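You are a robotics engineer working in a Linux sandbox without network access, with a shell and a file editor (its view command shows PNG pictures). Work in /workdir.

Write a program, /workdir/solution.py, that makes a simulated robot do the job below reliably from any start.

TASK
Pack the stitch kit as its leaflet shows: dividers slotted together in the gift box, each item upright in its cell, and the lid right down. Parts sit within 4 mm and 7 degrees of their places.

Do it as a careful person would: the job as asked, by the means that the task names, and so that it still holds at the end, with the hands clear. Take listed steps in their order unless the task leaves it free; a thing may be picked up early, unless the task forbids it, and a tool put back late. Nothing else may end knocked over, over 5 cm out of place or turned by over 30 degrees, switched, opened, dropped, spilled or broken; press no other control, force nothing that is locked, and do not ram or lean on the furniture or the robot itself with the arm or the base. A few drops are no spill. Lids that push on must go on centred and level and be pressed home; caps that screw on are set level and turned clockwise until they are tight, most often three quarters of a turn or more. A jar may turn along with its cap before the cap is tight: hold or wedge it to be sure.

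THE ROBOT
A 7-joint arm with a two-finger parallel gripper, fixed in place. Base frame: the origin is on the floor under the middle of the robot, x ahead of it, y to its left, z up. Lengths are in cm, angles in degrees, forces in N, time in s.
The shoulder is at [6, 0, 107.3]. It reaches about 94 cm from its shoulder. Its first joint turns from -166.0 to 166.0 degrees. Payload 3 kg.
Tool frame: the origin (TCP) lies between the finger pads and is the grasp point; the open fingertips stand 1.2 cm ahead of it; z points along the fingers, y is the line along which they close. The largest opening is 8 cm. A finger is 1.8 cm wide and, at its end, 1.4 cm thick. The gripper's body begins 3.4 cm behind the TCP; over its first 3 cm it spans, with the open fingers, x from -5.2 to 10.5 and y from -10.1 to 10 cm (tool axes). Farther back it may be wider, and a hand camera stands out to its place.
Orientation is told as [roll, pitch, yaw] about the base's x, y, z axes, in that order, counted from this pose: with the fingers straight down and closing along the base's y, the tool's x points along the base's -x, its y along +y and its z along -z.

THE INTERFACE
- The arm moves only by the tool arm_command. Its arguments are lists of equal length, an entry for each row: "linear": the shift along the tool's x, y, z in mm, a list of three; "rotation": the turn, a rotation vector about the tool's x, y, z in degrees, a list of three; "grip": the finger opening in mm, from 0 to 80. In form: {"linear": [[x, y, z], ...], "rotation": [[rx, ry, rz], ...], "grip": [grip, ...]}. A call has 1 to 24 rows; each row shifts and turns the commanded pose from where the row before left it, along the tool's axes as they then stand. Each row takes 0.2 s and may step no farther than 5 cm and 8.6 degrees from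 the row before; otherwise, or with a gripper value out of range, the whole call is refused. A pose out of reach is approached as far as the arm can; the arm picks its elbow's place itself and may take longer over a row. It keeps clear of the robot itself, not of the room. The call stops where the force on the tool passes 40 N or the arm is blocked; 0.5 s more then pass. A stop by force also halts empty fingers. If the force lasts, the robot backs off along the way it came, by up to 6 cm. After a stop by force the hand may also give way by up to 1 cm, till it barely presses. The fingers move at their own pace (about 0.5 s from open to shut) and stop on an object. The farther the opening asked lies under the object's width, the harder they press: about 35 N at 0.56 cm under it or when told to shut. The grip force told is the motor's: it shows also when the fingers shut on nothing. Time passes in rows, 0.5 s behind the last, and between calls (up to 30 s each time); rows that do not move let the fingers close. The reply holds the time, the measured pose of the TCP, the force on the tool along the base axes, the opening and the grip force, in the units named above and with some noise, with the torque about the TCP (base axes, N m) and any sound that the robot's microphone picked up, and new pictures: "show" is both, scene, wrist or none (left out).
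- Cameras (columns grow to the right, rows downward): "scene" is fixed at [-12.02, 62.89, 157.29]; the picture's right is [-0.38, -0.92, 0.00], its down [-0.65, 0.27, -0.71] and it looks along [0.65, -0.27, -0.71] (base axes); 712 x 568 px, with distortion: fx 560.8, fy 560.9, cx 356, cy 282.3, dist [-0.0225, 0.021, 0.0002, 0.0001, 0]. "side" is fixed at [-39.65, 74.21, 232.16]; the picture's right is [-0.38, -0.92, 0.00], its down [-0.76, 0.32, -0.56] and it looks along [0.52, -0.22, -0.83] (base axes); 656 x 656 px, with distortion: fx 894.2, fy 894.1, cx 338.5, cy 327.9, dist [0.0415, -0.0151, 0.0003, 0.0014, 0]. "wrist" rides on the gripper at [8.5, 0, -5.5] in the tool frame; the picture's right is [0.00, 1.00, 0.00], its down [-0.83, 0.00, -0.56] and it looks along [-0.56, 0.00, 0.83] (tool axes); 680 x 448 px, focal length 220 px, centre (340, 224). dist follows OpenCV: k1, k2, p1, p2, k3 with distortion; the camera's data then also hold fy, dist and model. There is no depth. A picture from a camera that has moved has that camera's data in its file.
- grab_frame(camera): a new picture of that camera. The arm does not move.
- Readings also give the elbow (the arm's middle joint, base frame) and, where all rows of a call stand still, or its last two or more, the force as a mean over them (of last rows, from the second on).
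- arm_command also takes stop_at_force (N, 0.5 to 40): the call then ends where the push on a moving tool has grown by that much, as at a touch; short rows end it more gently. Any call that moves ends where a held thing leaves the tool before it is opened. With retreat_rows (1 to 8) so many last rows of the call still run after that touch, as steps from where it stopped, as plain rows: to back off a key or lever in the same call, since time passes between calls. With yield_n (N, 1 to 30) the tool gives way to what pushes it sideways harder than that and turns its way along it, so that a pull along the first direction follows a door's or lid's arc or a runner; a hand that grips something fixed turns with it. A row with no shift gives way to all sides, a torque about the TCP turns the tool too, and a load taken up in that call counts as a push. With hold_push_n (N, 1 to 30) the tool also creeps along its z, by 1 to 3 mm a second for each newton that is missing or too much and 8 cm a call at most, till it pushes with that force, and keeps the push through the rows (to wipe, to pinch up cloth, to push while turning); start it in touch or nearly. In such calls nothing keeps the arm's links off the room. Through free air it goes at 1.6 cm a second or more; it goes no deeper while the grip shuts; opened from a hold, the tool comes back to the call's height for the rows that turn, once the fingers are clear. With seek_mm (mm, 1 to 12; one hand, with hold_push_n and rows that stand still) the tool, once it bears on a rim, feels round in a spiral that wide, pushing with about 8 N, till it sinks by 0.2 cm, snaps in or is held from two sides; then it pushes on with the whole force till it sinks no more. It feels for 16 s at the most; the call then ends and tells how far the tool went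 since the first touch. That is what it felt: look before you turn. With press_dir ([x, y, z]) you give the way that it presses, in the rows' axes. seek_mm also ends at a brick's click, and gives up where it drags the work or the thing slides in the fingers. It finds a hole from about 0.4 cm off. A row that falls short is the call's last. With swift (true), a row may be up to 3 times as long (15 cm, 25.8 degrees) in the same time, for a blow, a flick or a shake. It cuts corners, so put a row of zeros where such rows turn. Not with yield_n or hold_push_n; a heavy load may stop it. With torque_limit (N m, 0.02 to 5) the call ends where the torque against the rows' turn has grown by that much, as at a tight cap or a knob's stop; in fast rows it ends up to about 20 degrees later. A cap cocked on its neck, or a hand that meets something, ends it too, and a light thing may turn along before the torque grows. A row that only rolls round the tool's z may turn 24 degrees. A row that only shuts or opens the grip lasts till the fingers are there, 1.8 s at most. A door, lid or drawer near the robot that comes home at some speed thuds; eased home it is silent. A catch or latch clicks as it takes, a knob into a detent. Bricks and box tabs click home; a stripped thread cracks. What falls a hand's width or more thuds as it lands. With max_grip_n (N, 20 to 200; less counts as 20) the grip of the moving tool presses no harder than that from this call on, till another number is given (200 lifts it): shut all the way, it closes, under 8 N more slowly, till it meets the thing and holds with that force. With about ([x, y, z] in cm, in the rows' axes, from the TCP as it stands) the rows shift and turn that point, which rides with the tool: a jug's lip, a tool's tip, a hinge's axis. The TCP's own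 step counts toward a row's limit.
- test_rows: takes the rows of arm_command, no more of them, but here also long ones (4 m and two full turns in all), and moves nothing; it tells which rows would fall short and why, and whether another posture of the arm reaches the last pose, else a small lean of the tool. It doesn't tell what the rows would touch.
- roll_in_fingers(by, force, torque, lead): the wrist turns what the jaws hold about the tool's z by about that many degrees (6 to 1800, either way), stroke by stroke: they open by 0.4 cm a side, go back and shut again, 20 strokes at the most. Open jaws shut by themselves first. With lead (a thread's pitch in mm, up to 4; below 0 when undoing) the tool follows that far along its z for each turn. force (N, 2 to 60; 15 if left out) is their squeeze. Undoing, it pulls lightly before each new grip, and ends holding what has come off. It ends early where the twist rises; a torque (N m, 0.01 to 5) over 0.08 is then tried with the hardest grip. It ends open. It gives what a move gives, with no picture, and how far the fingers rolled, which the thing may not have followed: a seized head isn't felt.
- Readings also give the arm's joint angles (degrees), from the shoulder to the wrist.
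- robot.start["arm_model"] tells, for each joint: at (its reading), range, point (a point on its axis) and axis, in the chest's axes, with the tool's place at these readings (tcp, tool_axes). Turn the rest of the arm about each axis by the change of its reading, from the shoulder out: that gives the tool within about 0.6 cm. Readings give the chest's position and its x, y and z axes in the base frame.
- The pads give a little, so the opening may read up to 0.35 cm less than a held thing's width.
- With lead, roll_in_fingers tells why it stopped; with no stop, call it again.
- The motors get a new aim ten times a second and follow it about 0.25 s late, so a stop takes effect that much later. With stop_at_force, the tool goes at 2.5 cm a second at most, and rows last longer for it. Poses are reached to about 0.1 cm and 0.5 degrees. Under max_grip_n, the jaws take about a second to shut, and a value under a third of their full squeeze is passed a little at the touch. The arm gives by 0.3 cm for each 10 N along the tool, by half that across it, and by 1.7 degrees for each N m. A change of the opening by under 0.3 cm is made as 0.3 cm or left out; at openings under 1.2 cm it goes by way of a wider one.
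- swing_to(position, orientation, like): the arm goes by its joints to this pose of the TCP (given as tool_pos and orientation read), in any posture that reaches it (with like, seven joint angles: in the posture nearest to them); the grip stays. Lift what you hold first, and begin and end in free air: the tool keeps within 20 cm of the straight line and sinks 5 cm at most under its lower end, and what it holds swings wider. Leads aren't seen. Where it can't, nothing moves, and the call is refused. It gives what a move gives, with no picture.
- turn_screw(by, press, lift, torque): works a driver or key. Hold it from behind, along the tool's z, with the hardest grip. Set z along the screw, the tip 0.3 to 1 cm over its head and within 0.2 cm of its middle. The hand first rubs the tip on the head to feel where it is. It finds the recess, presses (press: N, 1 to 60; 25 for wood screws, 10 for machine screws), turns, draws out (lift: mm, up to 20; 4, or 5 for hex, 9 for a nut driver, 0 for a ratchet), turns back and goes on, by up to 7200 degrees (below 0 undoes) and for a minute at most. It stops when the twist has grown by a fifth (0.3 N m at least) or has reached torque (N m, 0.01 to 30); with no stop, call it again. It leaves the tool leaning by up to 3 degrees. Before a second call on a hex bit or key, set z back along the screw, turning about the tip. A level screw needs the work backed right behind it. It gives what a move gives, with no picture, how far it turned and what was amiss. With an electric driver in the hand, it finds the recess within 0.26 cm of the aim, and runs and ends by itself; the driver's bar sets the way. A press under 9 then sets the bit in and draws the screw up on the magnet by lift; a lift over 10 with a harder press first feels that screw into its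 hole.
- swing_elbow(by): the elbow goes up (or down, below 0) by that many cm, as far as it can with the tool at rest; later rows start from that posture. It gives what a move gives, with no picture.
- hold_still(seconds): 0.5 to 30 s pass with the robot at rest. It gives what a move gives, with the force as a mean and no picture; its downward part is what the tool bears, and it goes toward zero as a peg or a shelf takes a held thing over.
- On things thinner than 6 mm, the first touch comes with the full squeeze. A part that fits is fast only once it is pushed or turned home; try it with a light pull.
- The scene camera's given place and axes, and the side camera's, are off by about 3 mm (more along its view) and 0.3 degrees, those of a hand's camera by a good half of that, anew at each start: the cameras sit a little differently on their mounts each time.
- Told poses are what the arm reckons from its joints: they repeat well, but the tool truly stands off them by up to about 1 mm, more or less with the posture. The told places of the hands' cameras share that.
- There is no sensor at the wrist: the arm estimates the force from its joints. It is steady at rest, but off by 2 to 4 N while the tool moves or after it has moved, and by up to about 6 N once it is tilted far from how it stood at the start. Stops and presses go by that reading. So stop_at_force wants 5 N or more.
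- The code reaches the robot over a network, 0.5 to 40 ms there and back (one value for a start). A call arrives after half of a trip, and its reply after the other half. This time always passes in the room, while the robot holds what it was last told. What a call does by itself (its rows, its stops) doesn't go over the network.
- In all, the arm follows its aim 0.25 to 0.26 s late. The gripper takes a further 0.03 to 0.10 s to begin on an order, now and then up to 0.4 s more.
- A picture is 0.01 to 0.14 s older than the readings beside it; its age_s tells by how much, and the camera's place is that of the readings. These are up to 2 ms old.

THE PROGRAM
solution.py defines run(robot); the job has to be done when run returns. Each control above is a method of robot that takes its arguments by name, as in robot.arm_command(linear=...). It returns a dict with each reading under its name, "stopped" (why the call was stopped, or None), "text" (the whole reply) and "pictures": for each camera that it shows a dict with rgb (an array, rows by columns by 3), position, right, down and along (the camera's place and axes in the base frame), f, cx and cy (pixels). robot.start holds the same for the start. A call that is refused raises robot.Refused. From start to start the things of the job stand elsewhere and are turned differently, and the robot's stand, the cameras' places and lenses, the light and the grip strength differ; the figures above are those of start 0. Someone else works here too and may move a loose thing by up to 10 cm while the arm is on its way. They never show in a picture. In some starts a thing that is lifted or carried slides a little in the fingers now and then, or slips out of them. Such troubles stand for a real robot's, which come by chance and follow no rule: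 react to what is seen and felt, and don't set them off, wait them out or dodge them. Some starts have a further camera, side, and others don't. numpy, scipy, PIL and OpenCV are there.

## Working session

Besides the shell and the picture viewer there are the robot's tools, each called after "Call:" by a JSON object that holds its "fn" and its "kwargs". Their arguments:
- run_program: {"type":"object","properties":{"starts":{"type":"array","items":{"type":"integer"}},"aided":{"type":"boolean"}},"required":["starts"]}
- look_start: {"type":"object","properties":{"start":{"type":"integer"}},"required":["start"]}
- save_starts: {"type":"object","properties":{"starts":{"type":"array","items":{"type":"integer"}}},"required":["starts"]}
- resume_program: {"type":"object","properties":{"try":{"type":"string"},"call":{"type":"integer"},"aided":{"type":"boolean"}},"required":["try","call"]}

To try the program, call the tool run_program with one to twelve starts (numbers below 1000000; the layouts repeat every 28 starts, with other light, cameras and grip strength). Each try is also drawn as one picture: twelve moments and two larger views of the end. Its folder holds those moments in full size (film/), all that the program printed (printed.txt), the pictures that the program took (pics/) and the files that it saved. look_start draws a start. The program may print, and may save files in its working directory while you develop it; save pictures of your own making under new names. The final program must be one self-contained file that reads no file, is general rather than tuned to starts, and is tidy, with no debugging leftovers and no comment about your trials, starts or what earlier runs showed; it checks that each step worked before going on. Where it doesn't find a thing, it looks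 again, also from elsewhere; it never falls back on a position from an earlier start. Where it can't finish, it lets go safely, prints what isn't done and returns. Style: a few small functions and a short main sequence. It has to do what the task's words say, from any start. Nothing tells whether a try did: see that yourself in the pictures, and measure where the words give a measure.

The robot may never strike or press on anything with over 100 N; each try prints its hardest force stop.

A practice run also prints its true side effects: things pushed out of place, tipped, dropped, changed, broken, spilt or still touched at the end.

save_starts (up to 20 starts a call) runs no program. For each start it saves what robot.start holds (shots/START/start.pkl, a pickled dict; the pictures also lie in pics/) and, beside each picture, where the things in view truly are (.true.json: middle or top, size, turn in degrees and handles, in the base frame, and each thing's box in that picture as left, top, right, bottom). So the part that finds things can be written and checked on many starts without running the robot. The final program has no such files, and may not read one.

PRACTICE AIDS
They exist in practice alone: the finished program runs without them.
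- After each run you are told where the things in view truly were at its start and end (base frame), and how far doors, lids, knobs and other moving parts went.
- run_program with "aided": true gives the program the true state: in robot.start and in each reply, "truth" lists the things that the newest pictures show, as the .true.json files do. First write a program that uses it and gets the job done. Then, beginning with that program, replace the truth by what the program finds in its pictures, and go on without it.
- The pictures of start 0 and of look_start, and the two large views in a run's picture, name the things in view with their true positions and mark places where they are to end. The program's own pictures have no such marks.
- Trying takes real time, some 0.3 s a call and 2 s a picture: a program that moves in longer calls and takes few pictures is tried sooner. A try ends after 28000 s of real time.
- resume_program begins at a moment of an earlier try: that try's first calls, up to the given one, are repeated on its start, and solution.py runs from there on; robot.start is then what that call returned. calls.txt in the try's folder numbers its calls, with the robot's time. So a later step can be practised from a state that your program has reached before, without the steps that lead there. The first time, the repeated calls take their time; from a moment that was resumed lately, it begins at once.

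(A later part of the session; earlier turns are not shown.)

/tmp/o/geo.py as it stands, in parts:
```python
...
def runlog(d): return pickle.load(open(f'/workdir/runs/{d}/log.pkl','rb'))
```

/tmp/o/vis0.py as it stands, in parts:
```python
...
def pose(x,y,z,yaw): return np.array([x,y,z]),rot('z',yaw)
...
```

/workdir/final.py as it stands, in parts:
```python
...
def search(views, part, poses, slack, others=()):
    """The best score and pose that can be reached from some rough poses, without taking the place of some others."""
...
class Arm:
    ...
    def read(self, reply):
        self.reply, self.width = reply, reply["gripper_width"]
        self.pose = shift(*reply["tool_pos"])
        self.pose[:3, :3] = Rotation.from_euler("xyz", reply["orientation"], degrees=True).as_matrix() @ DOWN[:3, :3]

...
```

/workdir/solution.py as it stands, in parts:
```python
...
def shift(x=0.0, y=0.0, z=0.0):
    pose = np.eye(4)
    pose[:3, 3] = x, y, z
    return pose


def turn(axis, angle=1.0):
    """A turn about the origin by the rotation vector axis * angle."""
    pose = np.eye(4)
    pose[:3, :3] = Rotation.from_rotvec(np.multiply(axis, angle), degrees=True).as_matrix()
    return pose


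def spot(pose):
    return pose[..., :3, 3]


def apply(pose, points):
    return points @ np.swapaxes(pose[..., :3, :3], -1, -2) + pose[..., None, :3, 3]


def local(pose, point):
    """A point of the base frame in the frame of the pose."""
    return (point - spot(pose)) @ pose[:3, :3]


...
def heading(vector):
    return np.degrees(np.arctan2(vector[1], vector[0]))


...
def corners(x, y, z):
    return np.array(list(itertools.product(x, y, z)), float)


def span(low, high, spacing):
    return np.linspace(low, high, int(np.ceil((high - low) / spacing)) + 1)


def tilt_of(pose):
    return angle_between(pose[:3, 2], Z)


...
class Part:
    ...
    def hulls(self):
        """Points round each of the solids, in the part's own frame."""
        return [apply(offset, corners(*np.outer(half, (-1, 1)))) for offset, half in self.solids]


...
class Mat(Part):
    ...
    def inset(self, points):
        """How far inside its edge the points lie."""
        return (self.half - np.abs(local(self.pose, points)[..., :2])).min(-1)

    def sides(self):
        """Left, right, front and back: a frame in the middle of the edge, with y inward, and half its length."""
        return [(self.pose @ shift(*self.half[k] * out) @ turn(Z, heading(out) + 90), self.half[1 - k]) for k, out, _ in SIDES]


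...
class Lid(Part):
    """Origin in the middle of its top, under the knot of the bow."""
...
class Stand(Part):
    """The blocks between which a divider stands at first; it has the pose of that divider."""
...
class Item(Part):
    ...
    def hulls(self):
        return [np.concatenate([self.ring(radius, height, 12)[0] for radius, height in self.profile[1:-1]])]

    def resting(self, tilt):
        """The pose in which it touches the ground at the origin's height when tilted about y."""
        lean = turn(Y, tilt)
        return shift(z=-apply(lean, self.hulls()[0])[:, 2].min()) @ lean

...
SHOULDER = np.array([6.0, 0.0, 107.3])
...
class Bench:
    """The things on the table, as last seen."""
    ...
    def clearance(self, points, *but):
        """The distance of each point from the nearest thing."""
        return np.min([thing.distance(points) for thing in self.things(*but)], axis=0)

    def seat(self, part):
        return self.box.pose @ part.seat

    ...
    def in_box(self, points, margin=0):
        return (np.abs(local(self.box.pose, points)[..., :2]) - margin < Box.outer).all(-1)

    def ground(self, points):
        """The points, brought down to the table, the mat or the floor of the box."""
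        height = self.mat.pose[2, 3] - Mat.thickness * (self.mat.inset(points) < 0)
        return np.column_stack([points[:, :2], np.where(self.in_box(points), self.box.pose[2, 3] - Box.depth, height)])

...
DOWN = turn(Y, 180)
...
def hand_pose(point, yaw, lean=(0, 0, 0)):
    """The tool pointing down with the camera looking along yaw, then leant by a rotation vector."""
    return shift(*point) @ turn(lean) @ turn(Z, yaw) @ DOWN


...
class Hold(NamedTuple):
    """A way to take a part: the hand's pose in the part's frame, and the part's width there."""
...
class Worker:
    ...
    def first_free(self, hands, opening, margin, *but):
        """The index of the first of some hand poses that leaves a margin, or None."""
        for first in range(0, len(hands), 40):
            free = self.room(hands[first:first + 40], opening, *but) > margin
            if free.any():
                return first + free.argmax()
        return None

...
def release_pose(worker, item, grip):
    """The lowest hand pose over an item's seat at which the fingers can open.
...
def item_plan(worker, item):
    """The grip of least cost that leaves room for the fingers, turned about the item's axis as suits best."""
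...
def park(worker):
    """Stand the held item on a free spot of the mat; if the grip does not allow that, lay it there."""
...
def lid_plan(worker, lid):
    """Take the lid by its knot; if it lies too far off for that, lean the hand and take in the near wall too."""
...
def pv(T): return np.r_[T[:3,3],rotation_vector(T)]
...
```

```bash
cd /workdir && export OMP_NUM_THREADS=1 OPENBLAS_NUM_THREADS=1; cat sh.py; grep -n "pin tin" runs/030_start66/notes.txt | cut -c1-200; python3 sh.py 030_start66 146 151 152 153 160 162; cat geo.py | head -60
```

```text
"""sh.py RUN call... : wrist pictures (flipped) at these calls"""
from off import *
import sys,glob,os
d=os.path.basename(glob.glob(f'runs/{sys.argv[1]}*')[0]); L=geo.runlog(d); P=geo.runpics(d)
idx=[i for i,(n,a,r) in enumerate(L) if 'wrist' in r['pictures']]
ims=[]
for c in sys.argv[2:]:
    i=min(idx,key=lambda i:abs(i-int(c))); im=np.ascontiguousarray(P[idx.index(i)]['rgb'][::-1,::-1,::-1].astype(np.uint8)); cv2.putText(im,str(i),(5,25),0,.8,(0,255,255),2); ims.append(im)
mont(ims,2,'v/a.png')
20:[9] found pin tin 0.46 [-31.29  16.15  -4.2 ] 25.98
155:[144] plan pin tin 24.00
156:[146] follow pin tin 0.69 [ 0.1  -0.12  0.03 -9.96  3.56  2.21]
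158:[146] plan pin tin 26.52
159:[148] take pin tin 0.04 [ 0.67  0.    1.19  0.   42.    0.  ] [  49.12   71.79   76.7  -145.75  -65.61  -14.84]
161:[149] LOST pin tin
162:[151] plan pin tin 26.52
163:[153] follow pin tin 0.14 [-1.17 -0.1   0.26  0.35 -5.02  0.28]
165:[153] plan pin tin inf
168:[159] found pin tin 0.63 [-29.83  21.79  -4.7 ] 0.00
169:[159] plan pin tin inf
170:[160] follow pin tin 0.08 [-0.14  0.07  0.   -0.   -0.    0.  ]
172:[160] plan pin tin 13.00
173:[160] plan pin tin 13.00
174:[163] follow pin tin 0.07 [-0.94 -0.06  0.36  3.81 -1.51  0.09]
176:[163] plan pin tin 26.33
177:[163] plan pin tin 26.33
178:[165] follow pin tin 0.21 [-0.92  0.01  0.25  9.64 -9.59  0.58]
180:[165] plan pin tin inf
183:[171] found pin tin 0.66 [-29.83  21.76  -4.69] 0.00
184:[171] plan pin tin inf
185:[172] follow pin tin 0.08 [-0.14  0.09  0.    0.   -0.    0.  ]
189:[179] found pin tin 0.65 [-29.8   21.75  -4.69] 0.00
190:[179] plan pin tin inf
191:[180] follow pin tin 0.08 [-0.09  0.11  0.   -0.   -0.    0.  ]
193:[180] plan pin tin 13.00
import numpy as np, cv2, json, pickle
def unproj(c, px):
    px=np.atleast_2d(np.array(px,float))
    K=np.array([[c['f'],0,c['cx']],[0,c.get('fy',c['f']),c['cy']],[0,0,1]])
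    n=cv2.undistortPoints(px[:,None],K,np.array(c.get('dist',np.zeros(5)),float))[:,0]
    return n[:,:1]*np.array(c['right'])+n[:,1:]*np.array(c['down'])+np.array(c['along'])
def onz(c,px,z):
    d=unproj(c,px); p=np.array(c['position'])
    return p+d*((z-p[2])/d[:,2:])
def proj(c,P):
    P=np.atleast_2d(P)-np.array(c['position'])
    q=np.stack([P@np.array(c['right']),P@np.array(c['down']),P@np.array(c['along'])],-1)
    x,y=q[...,0]/q[...,2],q[...,1]/q[...,2]
    if 'dist' in c:
        k1,k2,p1,p2,k3=c['dist']; r=x*x+y*y; s=1+r*(k1+r*(k2+r*k3))
        x,y=x*s+2*p1*x*y+p2*(r+2*x*x), y*s+p1*(r+2*y*y)+2*p2*x*y
    return np.stack([c['f']*x+c['cx'],c.get('fy',c['f'])*y+c['cy']],-1)
def tri(cs,pxs):
    A=np.zeros((3,3));b=np.zeros(3)
    for c,p in zip(cs,pxs):
        d=unproj(c,p)[0]; d/=np.linalg.norm(d); M=np.eye(3)-np.outer(d,d); A+=M; b+=M@np.array(c['position'])
    return np.linalg.solve(A,b)
def start(s): return pickle.load(open(f'/workdir/shots/{s}/start.pkl','rb'))
def loadpic(f):
    c=json.load(open(f[:-4]+'.json')); c['rgb']=cv2.imread(f)[...,::-1].copy()
    for k in ('position','right','down','along'): c[k]=np.array(c[k])
    return c
import glob
def runpics(d,cam='wrist'):
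    return [loadpic(f) for f in sorted(glob.glob(f'/workdir/runs/{d}/pics/*_{cam}.png'))]
def runlog(d): return pickle.load(open(f'/workdir/runs/{d}/log.pkl','rb'))
```

View /workdir/runs/030_start66/film.png

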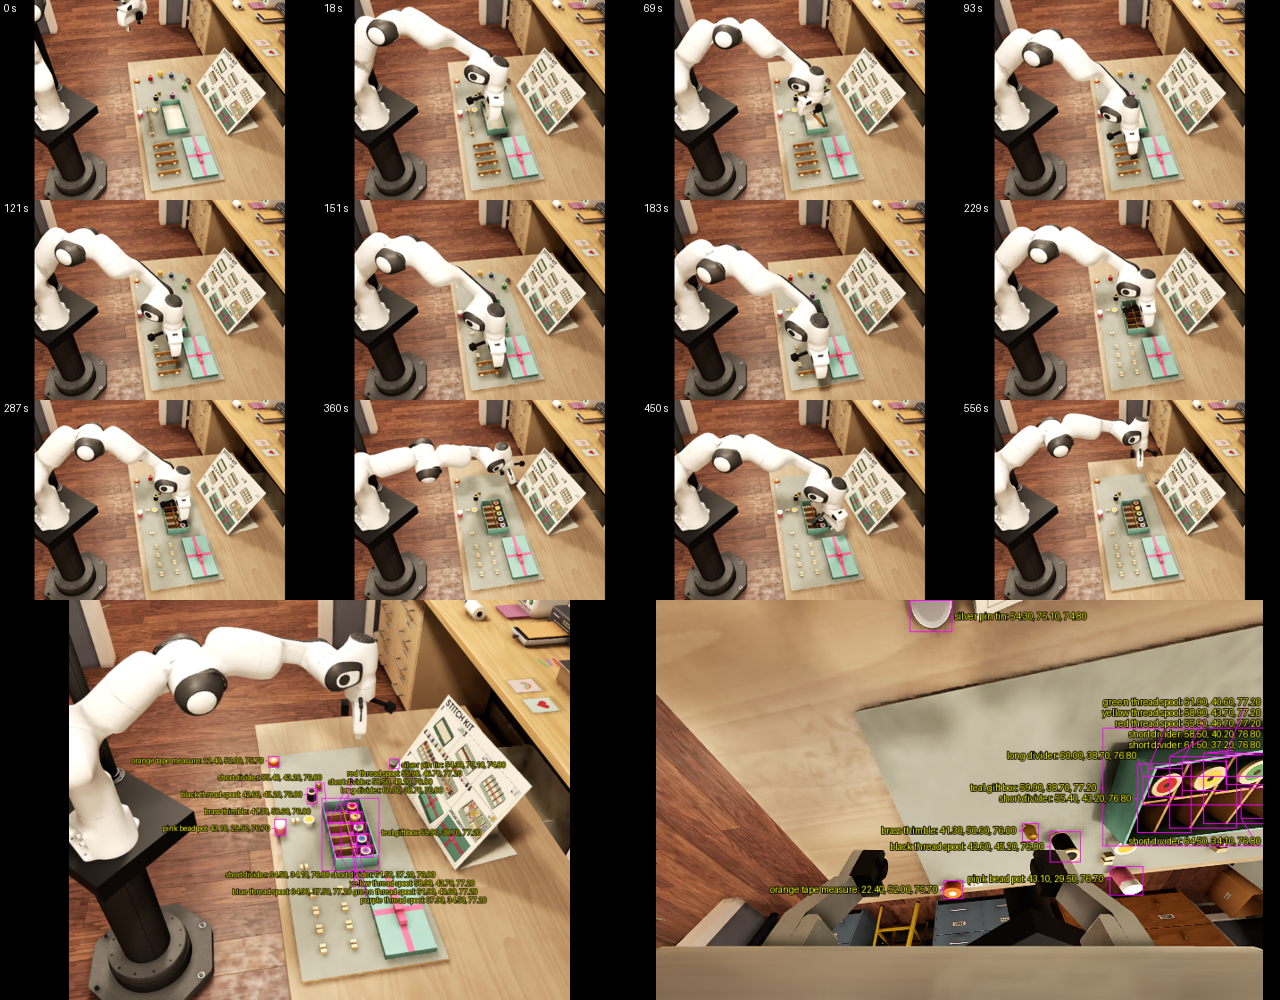

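View /workdir/v/a.png

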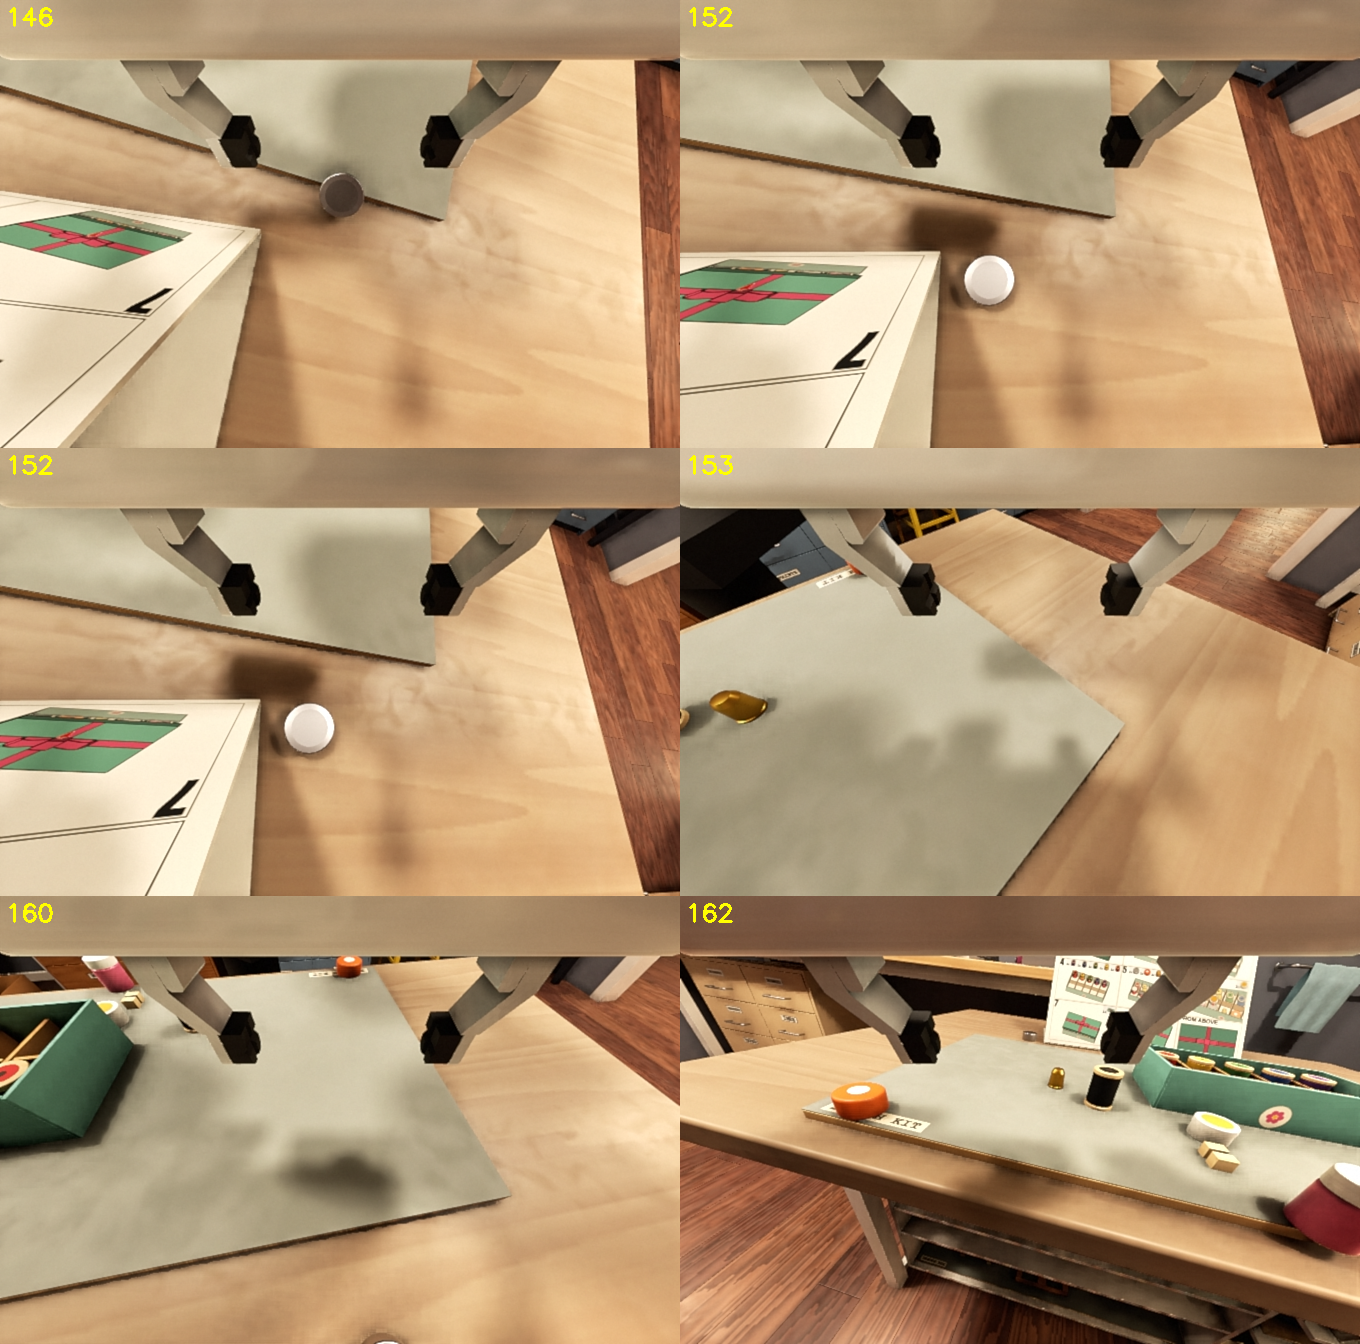

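```bash
cd /workdir && export OMP_NUM_THREADS=1 OPENBLAS_NUM_THREADS=1; cat off.py; sed -n 1,8p runs/030_start66/notes.txt; python3 - <<'E'
import geo,numpy as np,pickle
L=geo.runlog('030_start66')
am=L[0][2]['arm_model']; print(am)
for i in (146,147,148,149,160):
    print(i,{k:v for k,v in L[i][2].items() if k in('tool_pos','orientation','joint angles','elbow','t')})
E
```

```text
"""dev: offline views of a run"""
import geo,importlib,sys,cv2,numpy as np
import solution as S
from solution import *
from mont import mont
def runviews(d):
    L=geo.runlog(d); P=geo.runpics(d); out={}; k=0; mount=CAMERA_MOUNT
    r0=L[0][2]
    pose0=shift(*r0['tool_pos'])@DOWN; bias=spot(pose0-told_camera(P[0])@inv(CAMERA_MOUNT))
    cal=False
    for i,(n,a,r) in enumerate(L):
        if 'wrist' not in r['pictures']: continue
        p=P[k]; k+=1
        assert np.allclose(p['position'],r['pictures']['wrist']['position'],atol=.02),(i,k)
        p.update({x:r['pictures']['wrist'][x] for x in ('position','right','down','along')})
        out[i]=(p,r)
    bq=0
    for i,(p,r) in list(out.items())[:6]:
        if r['gripper_width']>7.9:
            q,s=fit([View(p,CAMERA_MOUNT)],Pads(r['gripper_width']),np.eye(4),(0.3,0.3,0.3,0.1,0.1,0.15),(12,9,6,4,3,2,2))
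            if q>bq: bq=q; mount=inv(s)@CAMERA_MOUNT
    V={}
    for i,(p,r) in out.items():
        pose=shift(*bias)@told_camera(p)@inv(CAMERA_MOUNT); v=View(p,pose@mount)
        for hull in [PALM_HULL]+[(h+r['gripper_width']/2*Y)*(1,sd,1) for h in FINGER_HULLS for sd in (-1,1)]: v.free[v.covered(apply(pose,hull),4)]=0
        v.tool=pose; v.truth=r.get('truth'); v.width=r['gripper_width']; V[i]=v
    return V
def tp(t): return shift(*t['centre'])@turn(Z,t['yaw'])
def tr(v,name): return [tp(t) for t in v.truth if name in t['name']][0]
def draw(v,things,k=2,crop=None,flip=True):
    im=cv2.resize(v.rgb[...,::-1].astype(np.uint8),None,fx=k,fy=k,interpolation=cv2.INTER_CUBIC); A=[]
    for part,pose in things:
        P=v.project(apply(pose,part.edges(local(pose,v.eye))[:,0])); A.append(P)
        for p in np.clip(P,-99,2000): cv2.circle(im,tuple(np.round((p+.5)*k-.5).astype(int)),1,(255,0,255),-1)
    if crop:
        P=np.concatenate(A); a=np.maximum(P.min(0)-crop,0)*k; b=(P.max(0)+crop)*k; im=im[int(a[1]):int(b[1]),int(a[0]):int(b[0])]
    return np.ascontiguousarray(im[::-1,::-1] if flip else im)
np.set_printoptions(precision=2,suppress=True,linewidth=160)
def pv(T): return np.r_[T[:3,3],rotation_vector(T)]
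def prep(d,idx=None):
    idx=idx or (slice(1,4) if d[:3]=='006' else slice(2,7) if d<'011' else slice(2,8))
    V=runviews(d); T=geo.runlog(d)[0][2]['truth']; views=[V[k] for k in list(V)[idx]]
    b=Bench(); tb=tp(T[0])@shift(z=2.3); b.box.pose=tb
    ring=apply(b.box.pose,corners(span(-25,25,2),span(-14,10,2),[-4.6])); ring=ring[b.box.distance(ring)>3]
    g=grey_gains(np.concatenate([v.colours_at(ring) for v in views]))
    for v in V.values(): v.balance(g)
    b.mat.pose=tb@shift(0,-1.6,-4.6)
    return V,T,views,b
def crop(v,part,pose,col,k=4,m=28):
    c=v.project(spot(pose)).round().astype(int)
    if not(0<c[0]<680 and 0<c[1]<448): return np.zeros((2*m*k,4*m*k,3),np.uint8)
    im=draw(v,[(part,pose)],k,flip=False); mp=cv2.resize(cv2.cvtColor(np.uint8(255*v.colour(col)*(v.free>0)),cv2.COLOR_GRAY2BGR),None,fx=k,fy=k)
    f=lambda a:cv2.getRectSubPix(a,(2*m*k,2*m*k),tuple((c*k).astype(float)))[::-1,::-1]
    return np.hstack([f(im),f(mp)])
S.note=lambda *a:None
[3] calibrated 0.98 [-0.14 -0.02  0.51 -0.02 -0.    0.02]
[9] mat 0.62
[9] box [ 59.78  38.54  79.5   -0.    -0.   -45.03] mat [-0.01 -1.54 -4.6  -0.   -0.   -0.02] [40. 17.] leaflet [-5.47 24.22 -5.5  -0.   -0.    7.8 ] [1.   1.08 1.31]
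[9] found long divider 0.63 [ -0.   -13.54  -3.06] 0.00
[9] found short divider 0.76 [27.94 -9.03 -3.05] 0.00
[9] found short divider 0.74 [17.49 -9.02 -2.99] 0.00
[9] found short divider 0.70 [33.14 -9.04 -3.06] 0.00
[9] found short divider 0.71 [22.72 -9.04 -3.04] 0.00
{'at': [69.43, -4.71, 0.11, 110.4, 0.04, 74.33, 69.56], 'range': [[-164.0, 164.0], [-99.0, 99.0], [-164.0, 164.0], [6.0, 174.0], [-164.0, 164.0], [-33.0, 179.0], [-209.0, 119.0]], 'point': [[6.0, 0.0, 0.0], [6.0, 0.0, 0.0], [5.09, -2.43, 31.49], [7.96, 5.28, 32.17], [21.67, 42.0, 29.72], [21.67, 42.0, 29.72], [24.74, 50.24, 19.02]], 'axis': [[0.0, 0.0, 1.0], [-0.9362, 0.3514, 0.0], [-0.0288, -0.0768, 0.9966], [-0.9369, 0.3497, -0.0002], [0.3367, 0.9019, -0.2705], [-0.9368, 0.3498, 0.0005], [-0.0006, -0.0002, -1.0]], 'slides': [False, False, False, False, False, False, False], 'tcp': [24.74, 50.24, 9.02], 'tool_axes': [[-1.0, 0.0006, 0.0006], [0.0006, 1.0, -0.0002], [-0.0006, -0.0002, -1.0]]}
146 {'t': 355.2, 'tool_pos': [49.79, 71.51, 82.57], 'orientation': [-7.0, 22.5, -122.3], 'joint angles': [37.4, 69.2, 33.4, 61.2, -34.1, 35.7, -169.4], 'elbow': [28.7, 22.99, 112.1]}
147 {'t': 359.5, 'tool_pos': [49.97, 71.15, 81.03], 'orientation': [-13.9, 17.2, -133.9], 'joint angles': [37.4, 72.1, 34.4, 57.2, -29.2, 39.4, -163.6], 'elbow': [28.69, 23.21, 110.51]}
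148 {'t': 362.8, 'tool_pos': [49.13, 71.65, 76.74], 'orientation': [-13.9, 17.3, -133.9], 'joint angles': [39.9, 77.7, 33.3, 52.7, -29.6, 37.8, -163.9], 'elbow': [27.89, 24.21, 107.3]}
149 {'t': 364.2, 'tool_pos': [49.13, 71.65, 76.74], 'orientation': [-13.9, 17.2, -133.9], 'joint angles': [39.9, 77.7, 33.3, 52.7, -29.6, 37.8, -163.9], 'elbow': [27.89, 24.21, 107.3]}
160 {'t': 424.0, 'tool_pos': [44.77, 65.99, 83.27], 'orientation': [0.1, 0.2, -145.3], 'joint angles': [43.4, 60.0, 25.8, 65.3, -26.0, 60.0, -144.0], 'elbow': [26.1, 24.0, 116.7]}
```

```bash
cd /workdir && export OMP_NUM_THREADS=1 OPENBLAS_NUM_THREADS=1; cat > t44.py <<'E'
import geo,glob,os,re,numpy as np
from numpy.linalg import norm
np.set_printoptions(precision=1,suppress=True)
S=np.array([6,0,107.3]); seen=set(); starts=set()
for d in sorted(glob.glob('runs/0[123]*')):
    d=os.path.basename(d)
    if not os.path.exists(f'runs/{d}/log.pkl') or not os.path.exists(f'runs/{d}/notes.txt'): continue
    L=geo.runlog(d); last={}; st=d.split('start')[1]
    if len(L)>150: starts.add(st)
    for i,(n,k,r) in enumerate(L):
        for x in (r.get('truth') or []):
            if 'short' in x['name'] or 'tool_pos' not in r: continue
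            c=np.array(x['centre']); nm=x['name']
            if nm in last and 2.5<norm(c-last[nm][0])<11 and i-last[nm][1]==1 and r['finger_force']<2 and L[i-1][2].get('finger_force',0)<2 and (st,nm) not in seen:
                seen.add((st,nm)); print(d,i,nm,last[nm][0],c,'dist',round(norm(last[nm][0]-S),1),round(norm(c-S),1),'len',round(norm(c-last[nm][0]),1))
            last[nm]=(c,i)
    for l in open(f'runs/{d}/notes.txt'):
        pass
    N=open(f'runs/{d}/notes.txt').read().split('\n')
    for a,b in zip(N,N[1:]):
        if re.search('follow (lid|gift|short)',a) and 'then' in b:
            v=[float(x) for x in re.findall(r'-?\d+\.\d*',b)]
            if norm(v[1:3])>2.5 and v[0]>.5 and (st,a.split()[2]) not in seen: seen.add((st,a.split()[2])); print(d,a[:30],b)
print(len(starts))
E
python3 t44.py
```

```text
011_start3 87 blue thread spool [43.8 65.6 76.8] [35.2 65.  76.8] dist 81.6 77.5 len 8.6
011_start5 [49] follow short divider 0.08 [49]    then 0.63 [-0.1  15.56 -0.02  0.    0.    0.54]
012_start6 120 yellow thread spool [34.  70.4 76.8] [42.2 69.2 76.8] dist 81.7 83.8 len 8.3
018_start19 82 teal gift box [48.6 34.5 77.2] [46.2 32.1 80.7] dist 62.5 57.9 len 4.9
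018_start19 124 pink bead pot [39.6 28.8 76.7] [37.3 27.2 76.7] dist 53.8 51.5 len 2.8
020_start10 101 purple thread spool [60.6 50.8 76.8] [65.3 47.5 76.8] dist 80.6 81.9 len 5.7
020_start11 [246] follow gift box 0.15 [-0 [246]    then 0.82 [-0.8  -5.61  0.02 -0.    0.   -3.54]
021_start23 147 silver pin tin [54.  31.  75.7] [47.3 32.9 75.7] dist 65.3 61.5 len 7.0
022_start6 158 black thread spool [31.6 57.8 76.8] [38.5 60.3 76.8] dist 70.2 75.0 len 7.3
023_start1 70 long divider [48.8 42.4 78.8] [47.6 41.3 75.4] dist 66.6 66.7 len 3.8
023_start1 91 blue thread spool [-145.1  193.6    1.4] [-148.8  196.8    1.4] dist 267.4 271.9 len 4.9
027_start3 [47] follow short divider 0.45 [47]    then 0.54 [  5.31   8.91  -5.41  18.24 -27.55 153.67]
028_start18 126 yellow thread spool [25.4 58.9 76.8] [24.4 53.4 76.8] dist 69.1 64.2 len 5.6
028_start19 [218] follow lid 0.01 [-0.34   [218]    then 0.77 [ 2.02 -2.24 -0.14  0.    0.   -0.54]
028_start20 [226] follow lid 0.02 [-0.   - [226]    then 0.73 [   4.62    3.44   -0.01   -0.      0.   -179.05]
030_start58 [223] follow lid 0.01 [ 0.09 - [223]    then 0.72 [-3.1   3.3  -0.05 -0.2   0.09  0.05]
030_start61 103 blue thread spool [37.3 65.5 76.8] [41.8 58.2 76.8] dist 78.7 74.8 len 8.6
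030_start66 147 silver pin tin [49.1 72.1 75.5] [54.3 75.1 74.8] dist 89.8 95.0 len 6.0
030_start71 134 red thread spool [31.8 53.4 76.8] [26.6 49.5 76.8] dist 66.7 61.7 len 6.5
40
```

```bash
cd /workdir && export OMP_NUM_THREADS=1 OPENBLAS_NUM_THREADS=1; cat > ksim.py <<'E'
"""plan-only model of the layouts"""
import geo,glob,os,re,sys,numpy as np
import solution as S
from solution import *
np.set_printoptions(precision=2,suppress=True,linewidth=160)
S.note=lambda *a:None
def nums(s): return [float(x) for x in re.findall(r'-?\d+\.\d*',s)]
RUN={}
for d in sorted(glob.glob('/workdir/runs/0[23]*')):
    d=os.path.basename(d)
    if d[:3] in('020','021','022','028','030'): RUN[int(d.split('start')[1])%28]=d
_c={}
class FArm:
    grip=8.;width=8.;aim=pose=hand_pose((50,30,100),45)
class FW(Worker):
    def __init__(s):
        s.arm=FArm(); s.bench=Bench(); s.load=s.hold=s.taken_from=None; s.blocked=[]; s.log=[]
    def put_down(s,poses=np.zeros((0,4,4))):
        index=s.first_free(poses@s.hold.grip,s.hold.width+1.5,0.3,s.bench.mat)
        s.load.pose=s.taken_from if index is None else poses[index]; s.load=None; s.log.append(('put',index))
        return index is not None
def world(k):
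    d=RUN[k]
    if d not in _c: _c[d]=(geo.runlog(d)[0][2]['truth'],open(f'/workdir/runs/{d}/notes.txt').read().split('\n'))
    T,N=_c[d]; w=FW(); b=w.bench
    v=nums([n for n in N if '] box' in n][0]); P=lambda v:shift(*v[:3])@turn(v[3:6])
    b.box.pose=P(v); b.mat.pose=b.box.pose@P(v[6:]); b.leaflet.pose=b.box.pose@P(v[14:])
    for dv,t in zip(b.dividers,[t for t in T if 'divider' in t['name']]): dv.pose=shift(*t['centre'])@turn(Z,t['yaw'])
    b.stands=[Stand(x) for x in b.dividers]
    for p in [b.lid,*b.items]:
        v=nums([n for n in N if 'found '+p.name in n][0]); c=apply(b.box.pose,np.array(v[1:4]))
        if p is b.lid: p.pose=shift(*c)@turn(Z,-45)
        else:
            sd=min((s for s,_ in b.mat.sides()),key=lambda s:local(s,c)[1])
            p.pose=shift(*c)@turn(Z,heading(-sd[:3,1]))@turn(Y,v[4])
    return w
def advance(w,part):
    b=w.bench
    for p in b.dividers+b.items:
        if p is part: break
        p.pose=b.seat(p); b.packed.append(p)
def sim_item(w,item,rnd):
    b=w.bench
    for n in range(8):
        hold=item_plan(w,item)
        if hold is None:
            if hasattr(S,'FALLBACK') and S.FALLBACK(w,item,item_plan): w.log.append('drag'); continue
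            return 'noplan'
        miss=shift(rnd.normal()*.06,0,rnd.normal()*.06)@turn(Y,rnd.normal()*.5)
        w.log.append(np.round(S.pv(hold.grip@DOWN)[[0,2,4]],1).tolist())
        w.load,w.hold,w.taken_from=item,Hold(hold.grip@miss,hold.width),item.pose
        if release_pose(w,item,w.hold.grip) is not None: w.load=None; return 'ok'
        park(w)
    return 'loop'
def outline(p):
    if isinstance(p,Item): return apply(p.pose,p.hulls()[0])
    h=p.solids[0][1]; return apply(p.pose@p.solids[0][0],corners(span(-h[0],h[0],1),span(-h[1],h[1],1),(-h[2],h[2])))
def free(b,p,m=0.15):
    q=outline(p); lf=local(b.leaflet.pose,q)
    return b.clearance(q,p,b.mat,b.leaflet).min()>m and not b.in_box(q).any() and not((abs(lf[:,0])<22)&(lf[:,1]>-.3)).any() and local(b.mat.pose,q)[:,1].min()>-21
E
cat > t45.py <<'E'
"""moved things: is there a plan?"""
from ksim import *
import time,collections
rnd=np.random.default_rng(int(sys.argv[1])); t0=time.time(); C=collections.Counter()
while time.time()-t0<float(sys.argv[2]):
    k=rnd.integers(28); w=world(k); b=w.bench; p=b.parts[rnd.integers(17)]
    if isinstance(p,Divider): C['div']+=1; continue
    advance(w,p); p0=p.pose
    for _ in range(20):
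        way=turn(Z,rnd.uniform(0,360))[:3,0]*rnd.uniform(3,9)
        c=b.ground((spot(p0)+way)[None])[0]
        p.pose=shift(*c)@turn(Z,heading(p0[:3,0]))@(shift(z=Lid.height) if p is b.lid else p.resting(p.lying if tilt_of(p0)>60 else 0))
        if p is b.lid: p.pose[2,3]=p0[2,3]
        if free(b,p) and (p is b.lid or abs(b.mat.inset(c))>p.radius or b.mat.inset(c)>.2): break
    else: continue
    at=spot(p.pose).copy()
    if p is b.lid:
        r='ok' if lid_plan(w,p) else 'ok' if hasattr(S,'FALLBACK') and S.FALLBACK(w,p,lid_plan) else 'noplan'
    else: r=sim_item(w,p,rnd)
    C[r]+=1
    if r!='ok': print(k,p.name,r,'dist',round(norm(at-SHOULDER),1),local(b.box.pose,at),'tilt',round(tilt_of(p0)),w.log[:4],flush=True)
print(C)
E
python3 t45.py 1 400 > t45a.out & python3 t45.py 2 400 > t45b.out; wait; cat t45a.out t45b.out | cut -c1-200
```

```text
Traceback (most recent call last):
  File "/workdir/t45.py", line 6, in <module>
    k=rnd.integers(28); w=world(k); b=w.bench; p=b.parts[rnd.integers(17)]
                          ~~~~~^^^
  File "/workdir/ksim.py", line 32, in world
    if p is b.lid: p.pose=shift(*c)@turn(Z,-45)
                          ~~~~~^^^^
  File "/workdir/solution.py", line 22, in shift
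    pose[:3, 3] = x, y, z
    ~~~~^^^^^^^
ValueError: setting an array element with a sequence. The requested array would exceed the maximum number of dimension of 1.
Traceback (most recent call last):
  File "/workdir/t45.py", line 6, in <module>
    k=rnd.integers(28); w=world(k); b=w.bench; p=b.parts[rnd.integers(17)]
                          ~~~~~^^^
  File "/workdir/ksim.py", line 32, in world
    if p is b.lid: p.pose=shift(*c)@turn(Z,-45)
                          ~~~~~^^^^
  File "/workdir/solution.py", line 22, in shift
    pose[:3, 3] = x, y, z
    ~~~~^^^^^^^
ValueError: setting an array element with a sequence. The requested array would exceed the maximum number of dimension of 1.
```

```bash
cd /workdir && export OMP_NUM_THREADS=1 OPENBLAS_NUM_THREADS=1; sed -i 's/c=apply(b.box.pose,np.array(v\[1:4\]))/c=apply(b.box.pose,np.array([v[1:4]]))[0]/' ksim.py; python3 t45.py 1 400 > t45a.out & python3 t45.py 2 400 > t45b.out; wait; cat t45a.out t45b.out | cut -c1-200
```

```text
0 tape measure noplan dist 94.2 [-15.6   17.92  -4.68] tilt 0 []
0 lid noplan dist 93.9 [25.22 10.95 -2.67] tilt 0 []
6 green spool noplan dist 97.0 [-35.45  15.04  -2.7 ] tilt 0 []
6 green spool noplan dist 98.5 [-39.04  15.23  -2.7 ] tilt 0 []
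26 lid noplan dist 96.8 [30.42 14.17 -2.65] tilt 0 []
14 lid noplan dist 94.4 [27.1  13.09 -2.66] tilt 0 []
10 pin tin noplan dist 95.9 [-34.14  21.84  -4.65] tilt 26 []
11 lid noplan dist 89.1 [32.79  2.79 -2.62] tilt 0 []
26 bead pot noplan dist 87.4 [-46.08  10.32  -4.  ] tilt 90 []
12 lid noplan dist 96.6 [26.22 11.39 -2.66] tilt 0 []
12 lid noplan dist 89.2 [26.96  1.93 -2.66] tilt 0 []
12 lid noplan dist 98.1 [26.11 13.15 -2.66] tilt 0 []
14 lid noplan dist 95.2 [34.31  9.7  -2.66] tilt 0 []
0 tape measure noplan dist 95.6 [-28.65  17.69  -4.68] tilt 0 []
26 blue spool noplan dist 66.8 [-35.92  -9.57  -3.21] tilt 90 []
6 purple spool noplan dist 69.3 [-6.68 -8.31 -2.7 ] tilt 0 []
7 lid noplan dist 95.3 [29.66 10.44 -2.69] tilt 0 []
Counter({'ok': 605, 'div': 257, 'noplan': 17})
6 green spool noplan dist 101.4 [-36.05  19.47  -3.6 ] tilt 0 []
14 lid noplan dist 93.7 [23.87 13.98 -2.66] tilt 0 []
10 pin tin noplan dist 95.4 [-29.62  22.38  -4.65] tilt 26 []
27 red spool noplan dist 88.7 [-20.82  21.93  -4.11] tilt 90 []
4 lid noplan dist 94.8 [28.1  15.13 -2.69] tilt 0 []
13 red spool noplan dist 94.6 [-31.02  22.53  -3.6 ] tilt 0 []
12 lid noplan dist 96.3 [27.   10.63 -2.66] tilt 0 []
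8 bead pot noplan dist 94.5 [-30.6   23.58  -4.  ] tilt 90 []
5 thimble noplan dist 59.7 [-11.52 -14.89  -3.77] tilt 92 []
14 pin tin noplan dist 95.0 [-28.19  23.1   -4.65] tilt 0 []
26 bead pot noplan dist 89.2 [-43.82  13.24  -4.  ] tilt 90 []
12 lid noplan dist 99.1 [30.12 12.26 -2.66] tilt 0 []
7 lid noplan dist 98.4 [33.1  12.37 -2.69] tilt 0 []
18 red spool noplan dist 76.0 [-29.66  11.52  -3.21] tilt 90 []
6 red spool noplan dist 95.7 [-37.52  12.66  -2.7 ] tilt 0 []
12 black spool noplan dist 95.2 [-31.14  18.48  -3.6 ] tilt 0 []
Counter({'ok': 597, 'div': 278, 'noplan': 16})
```

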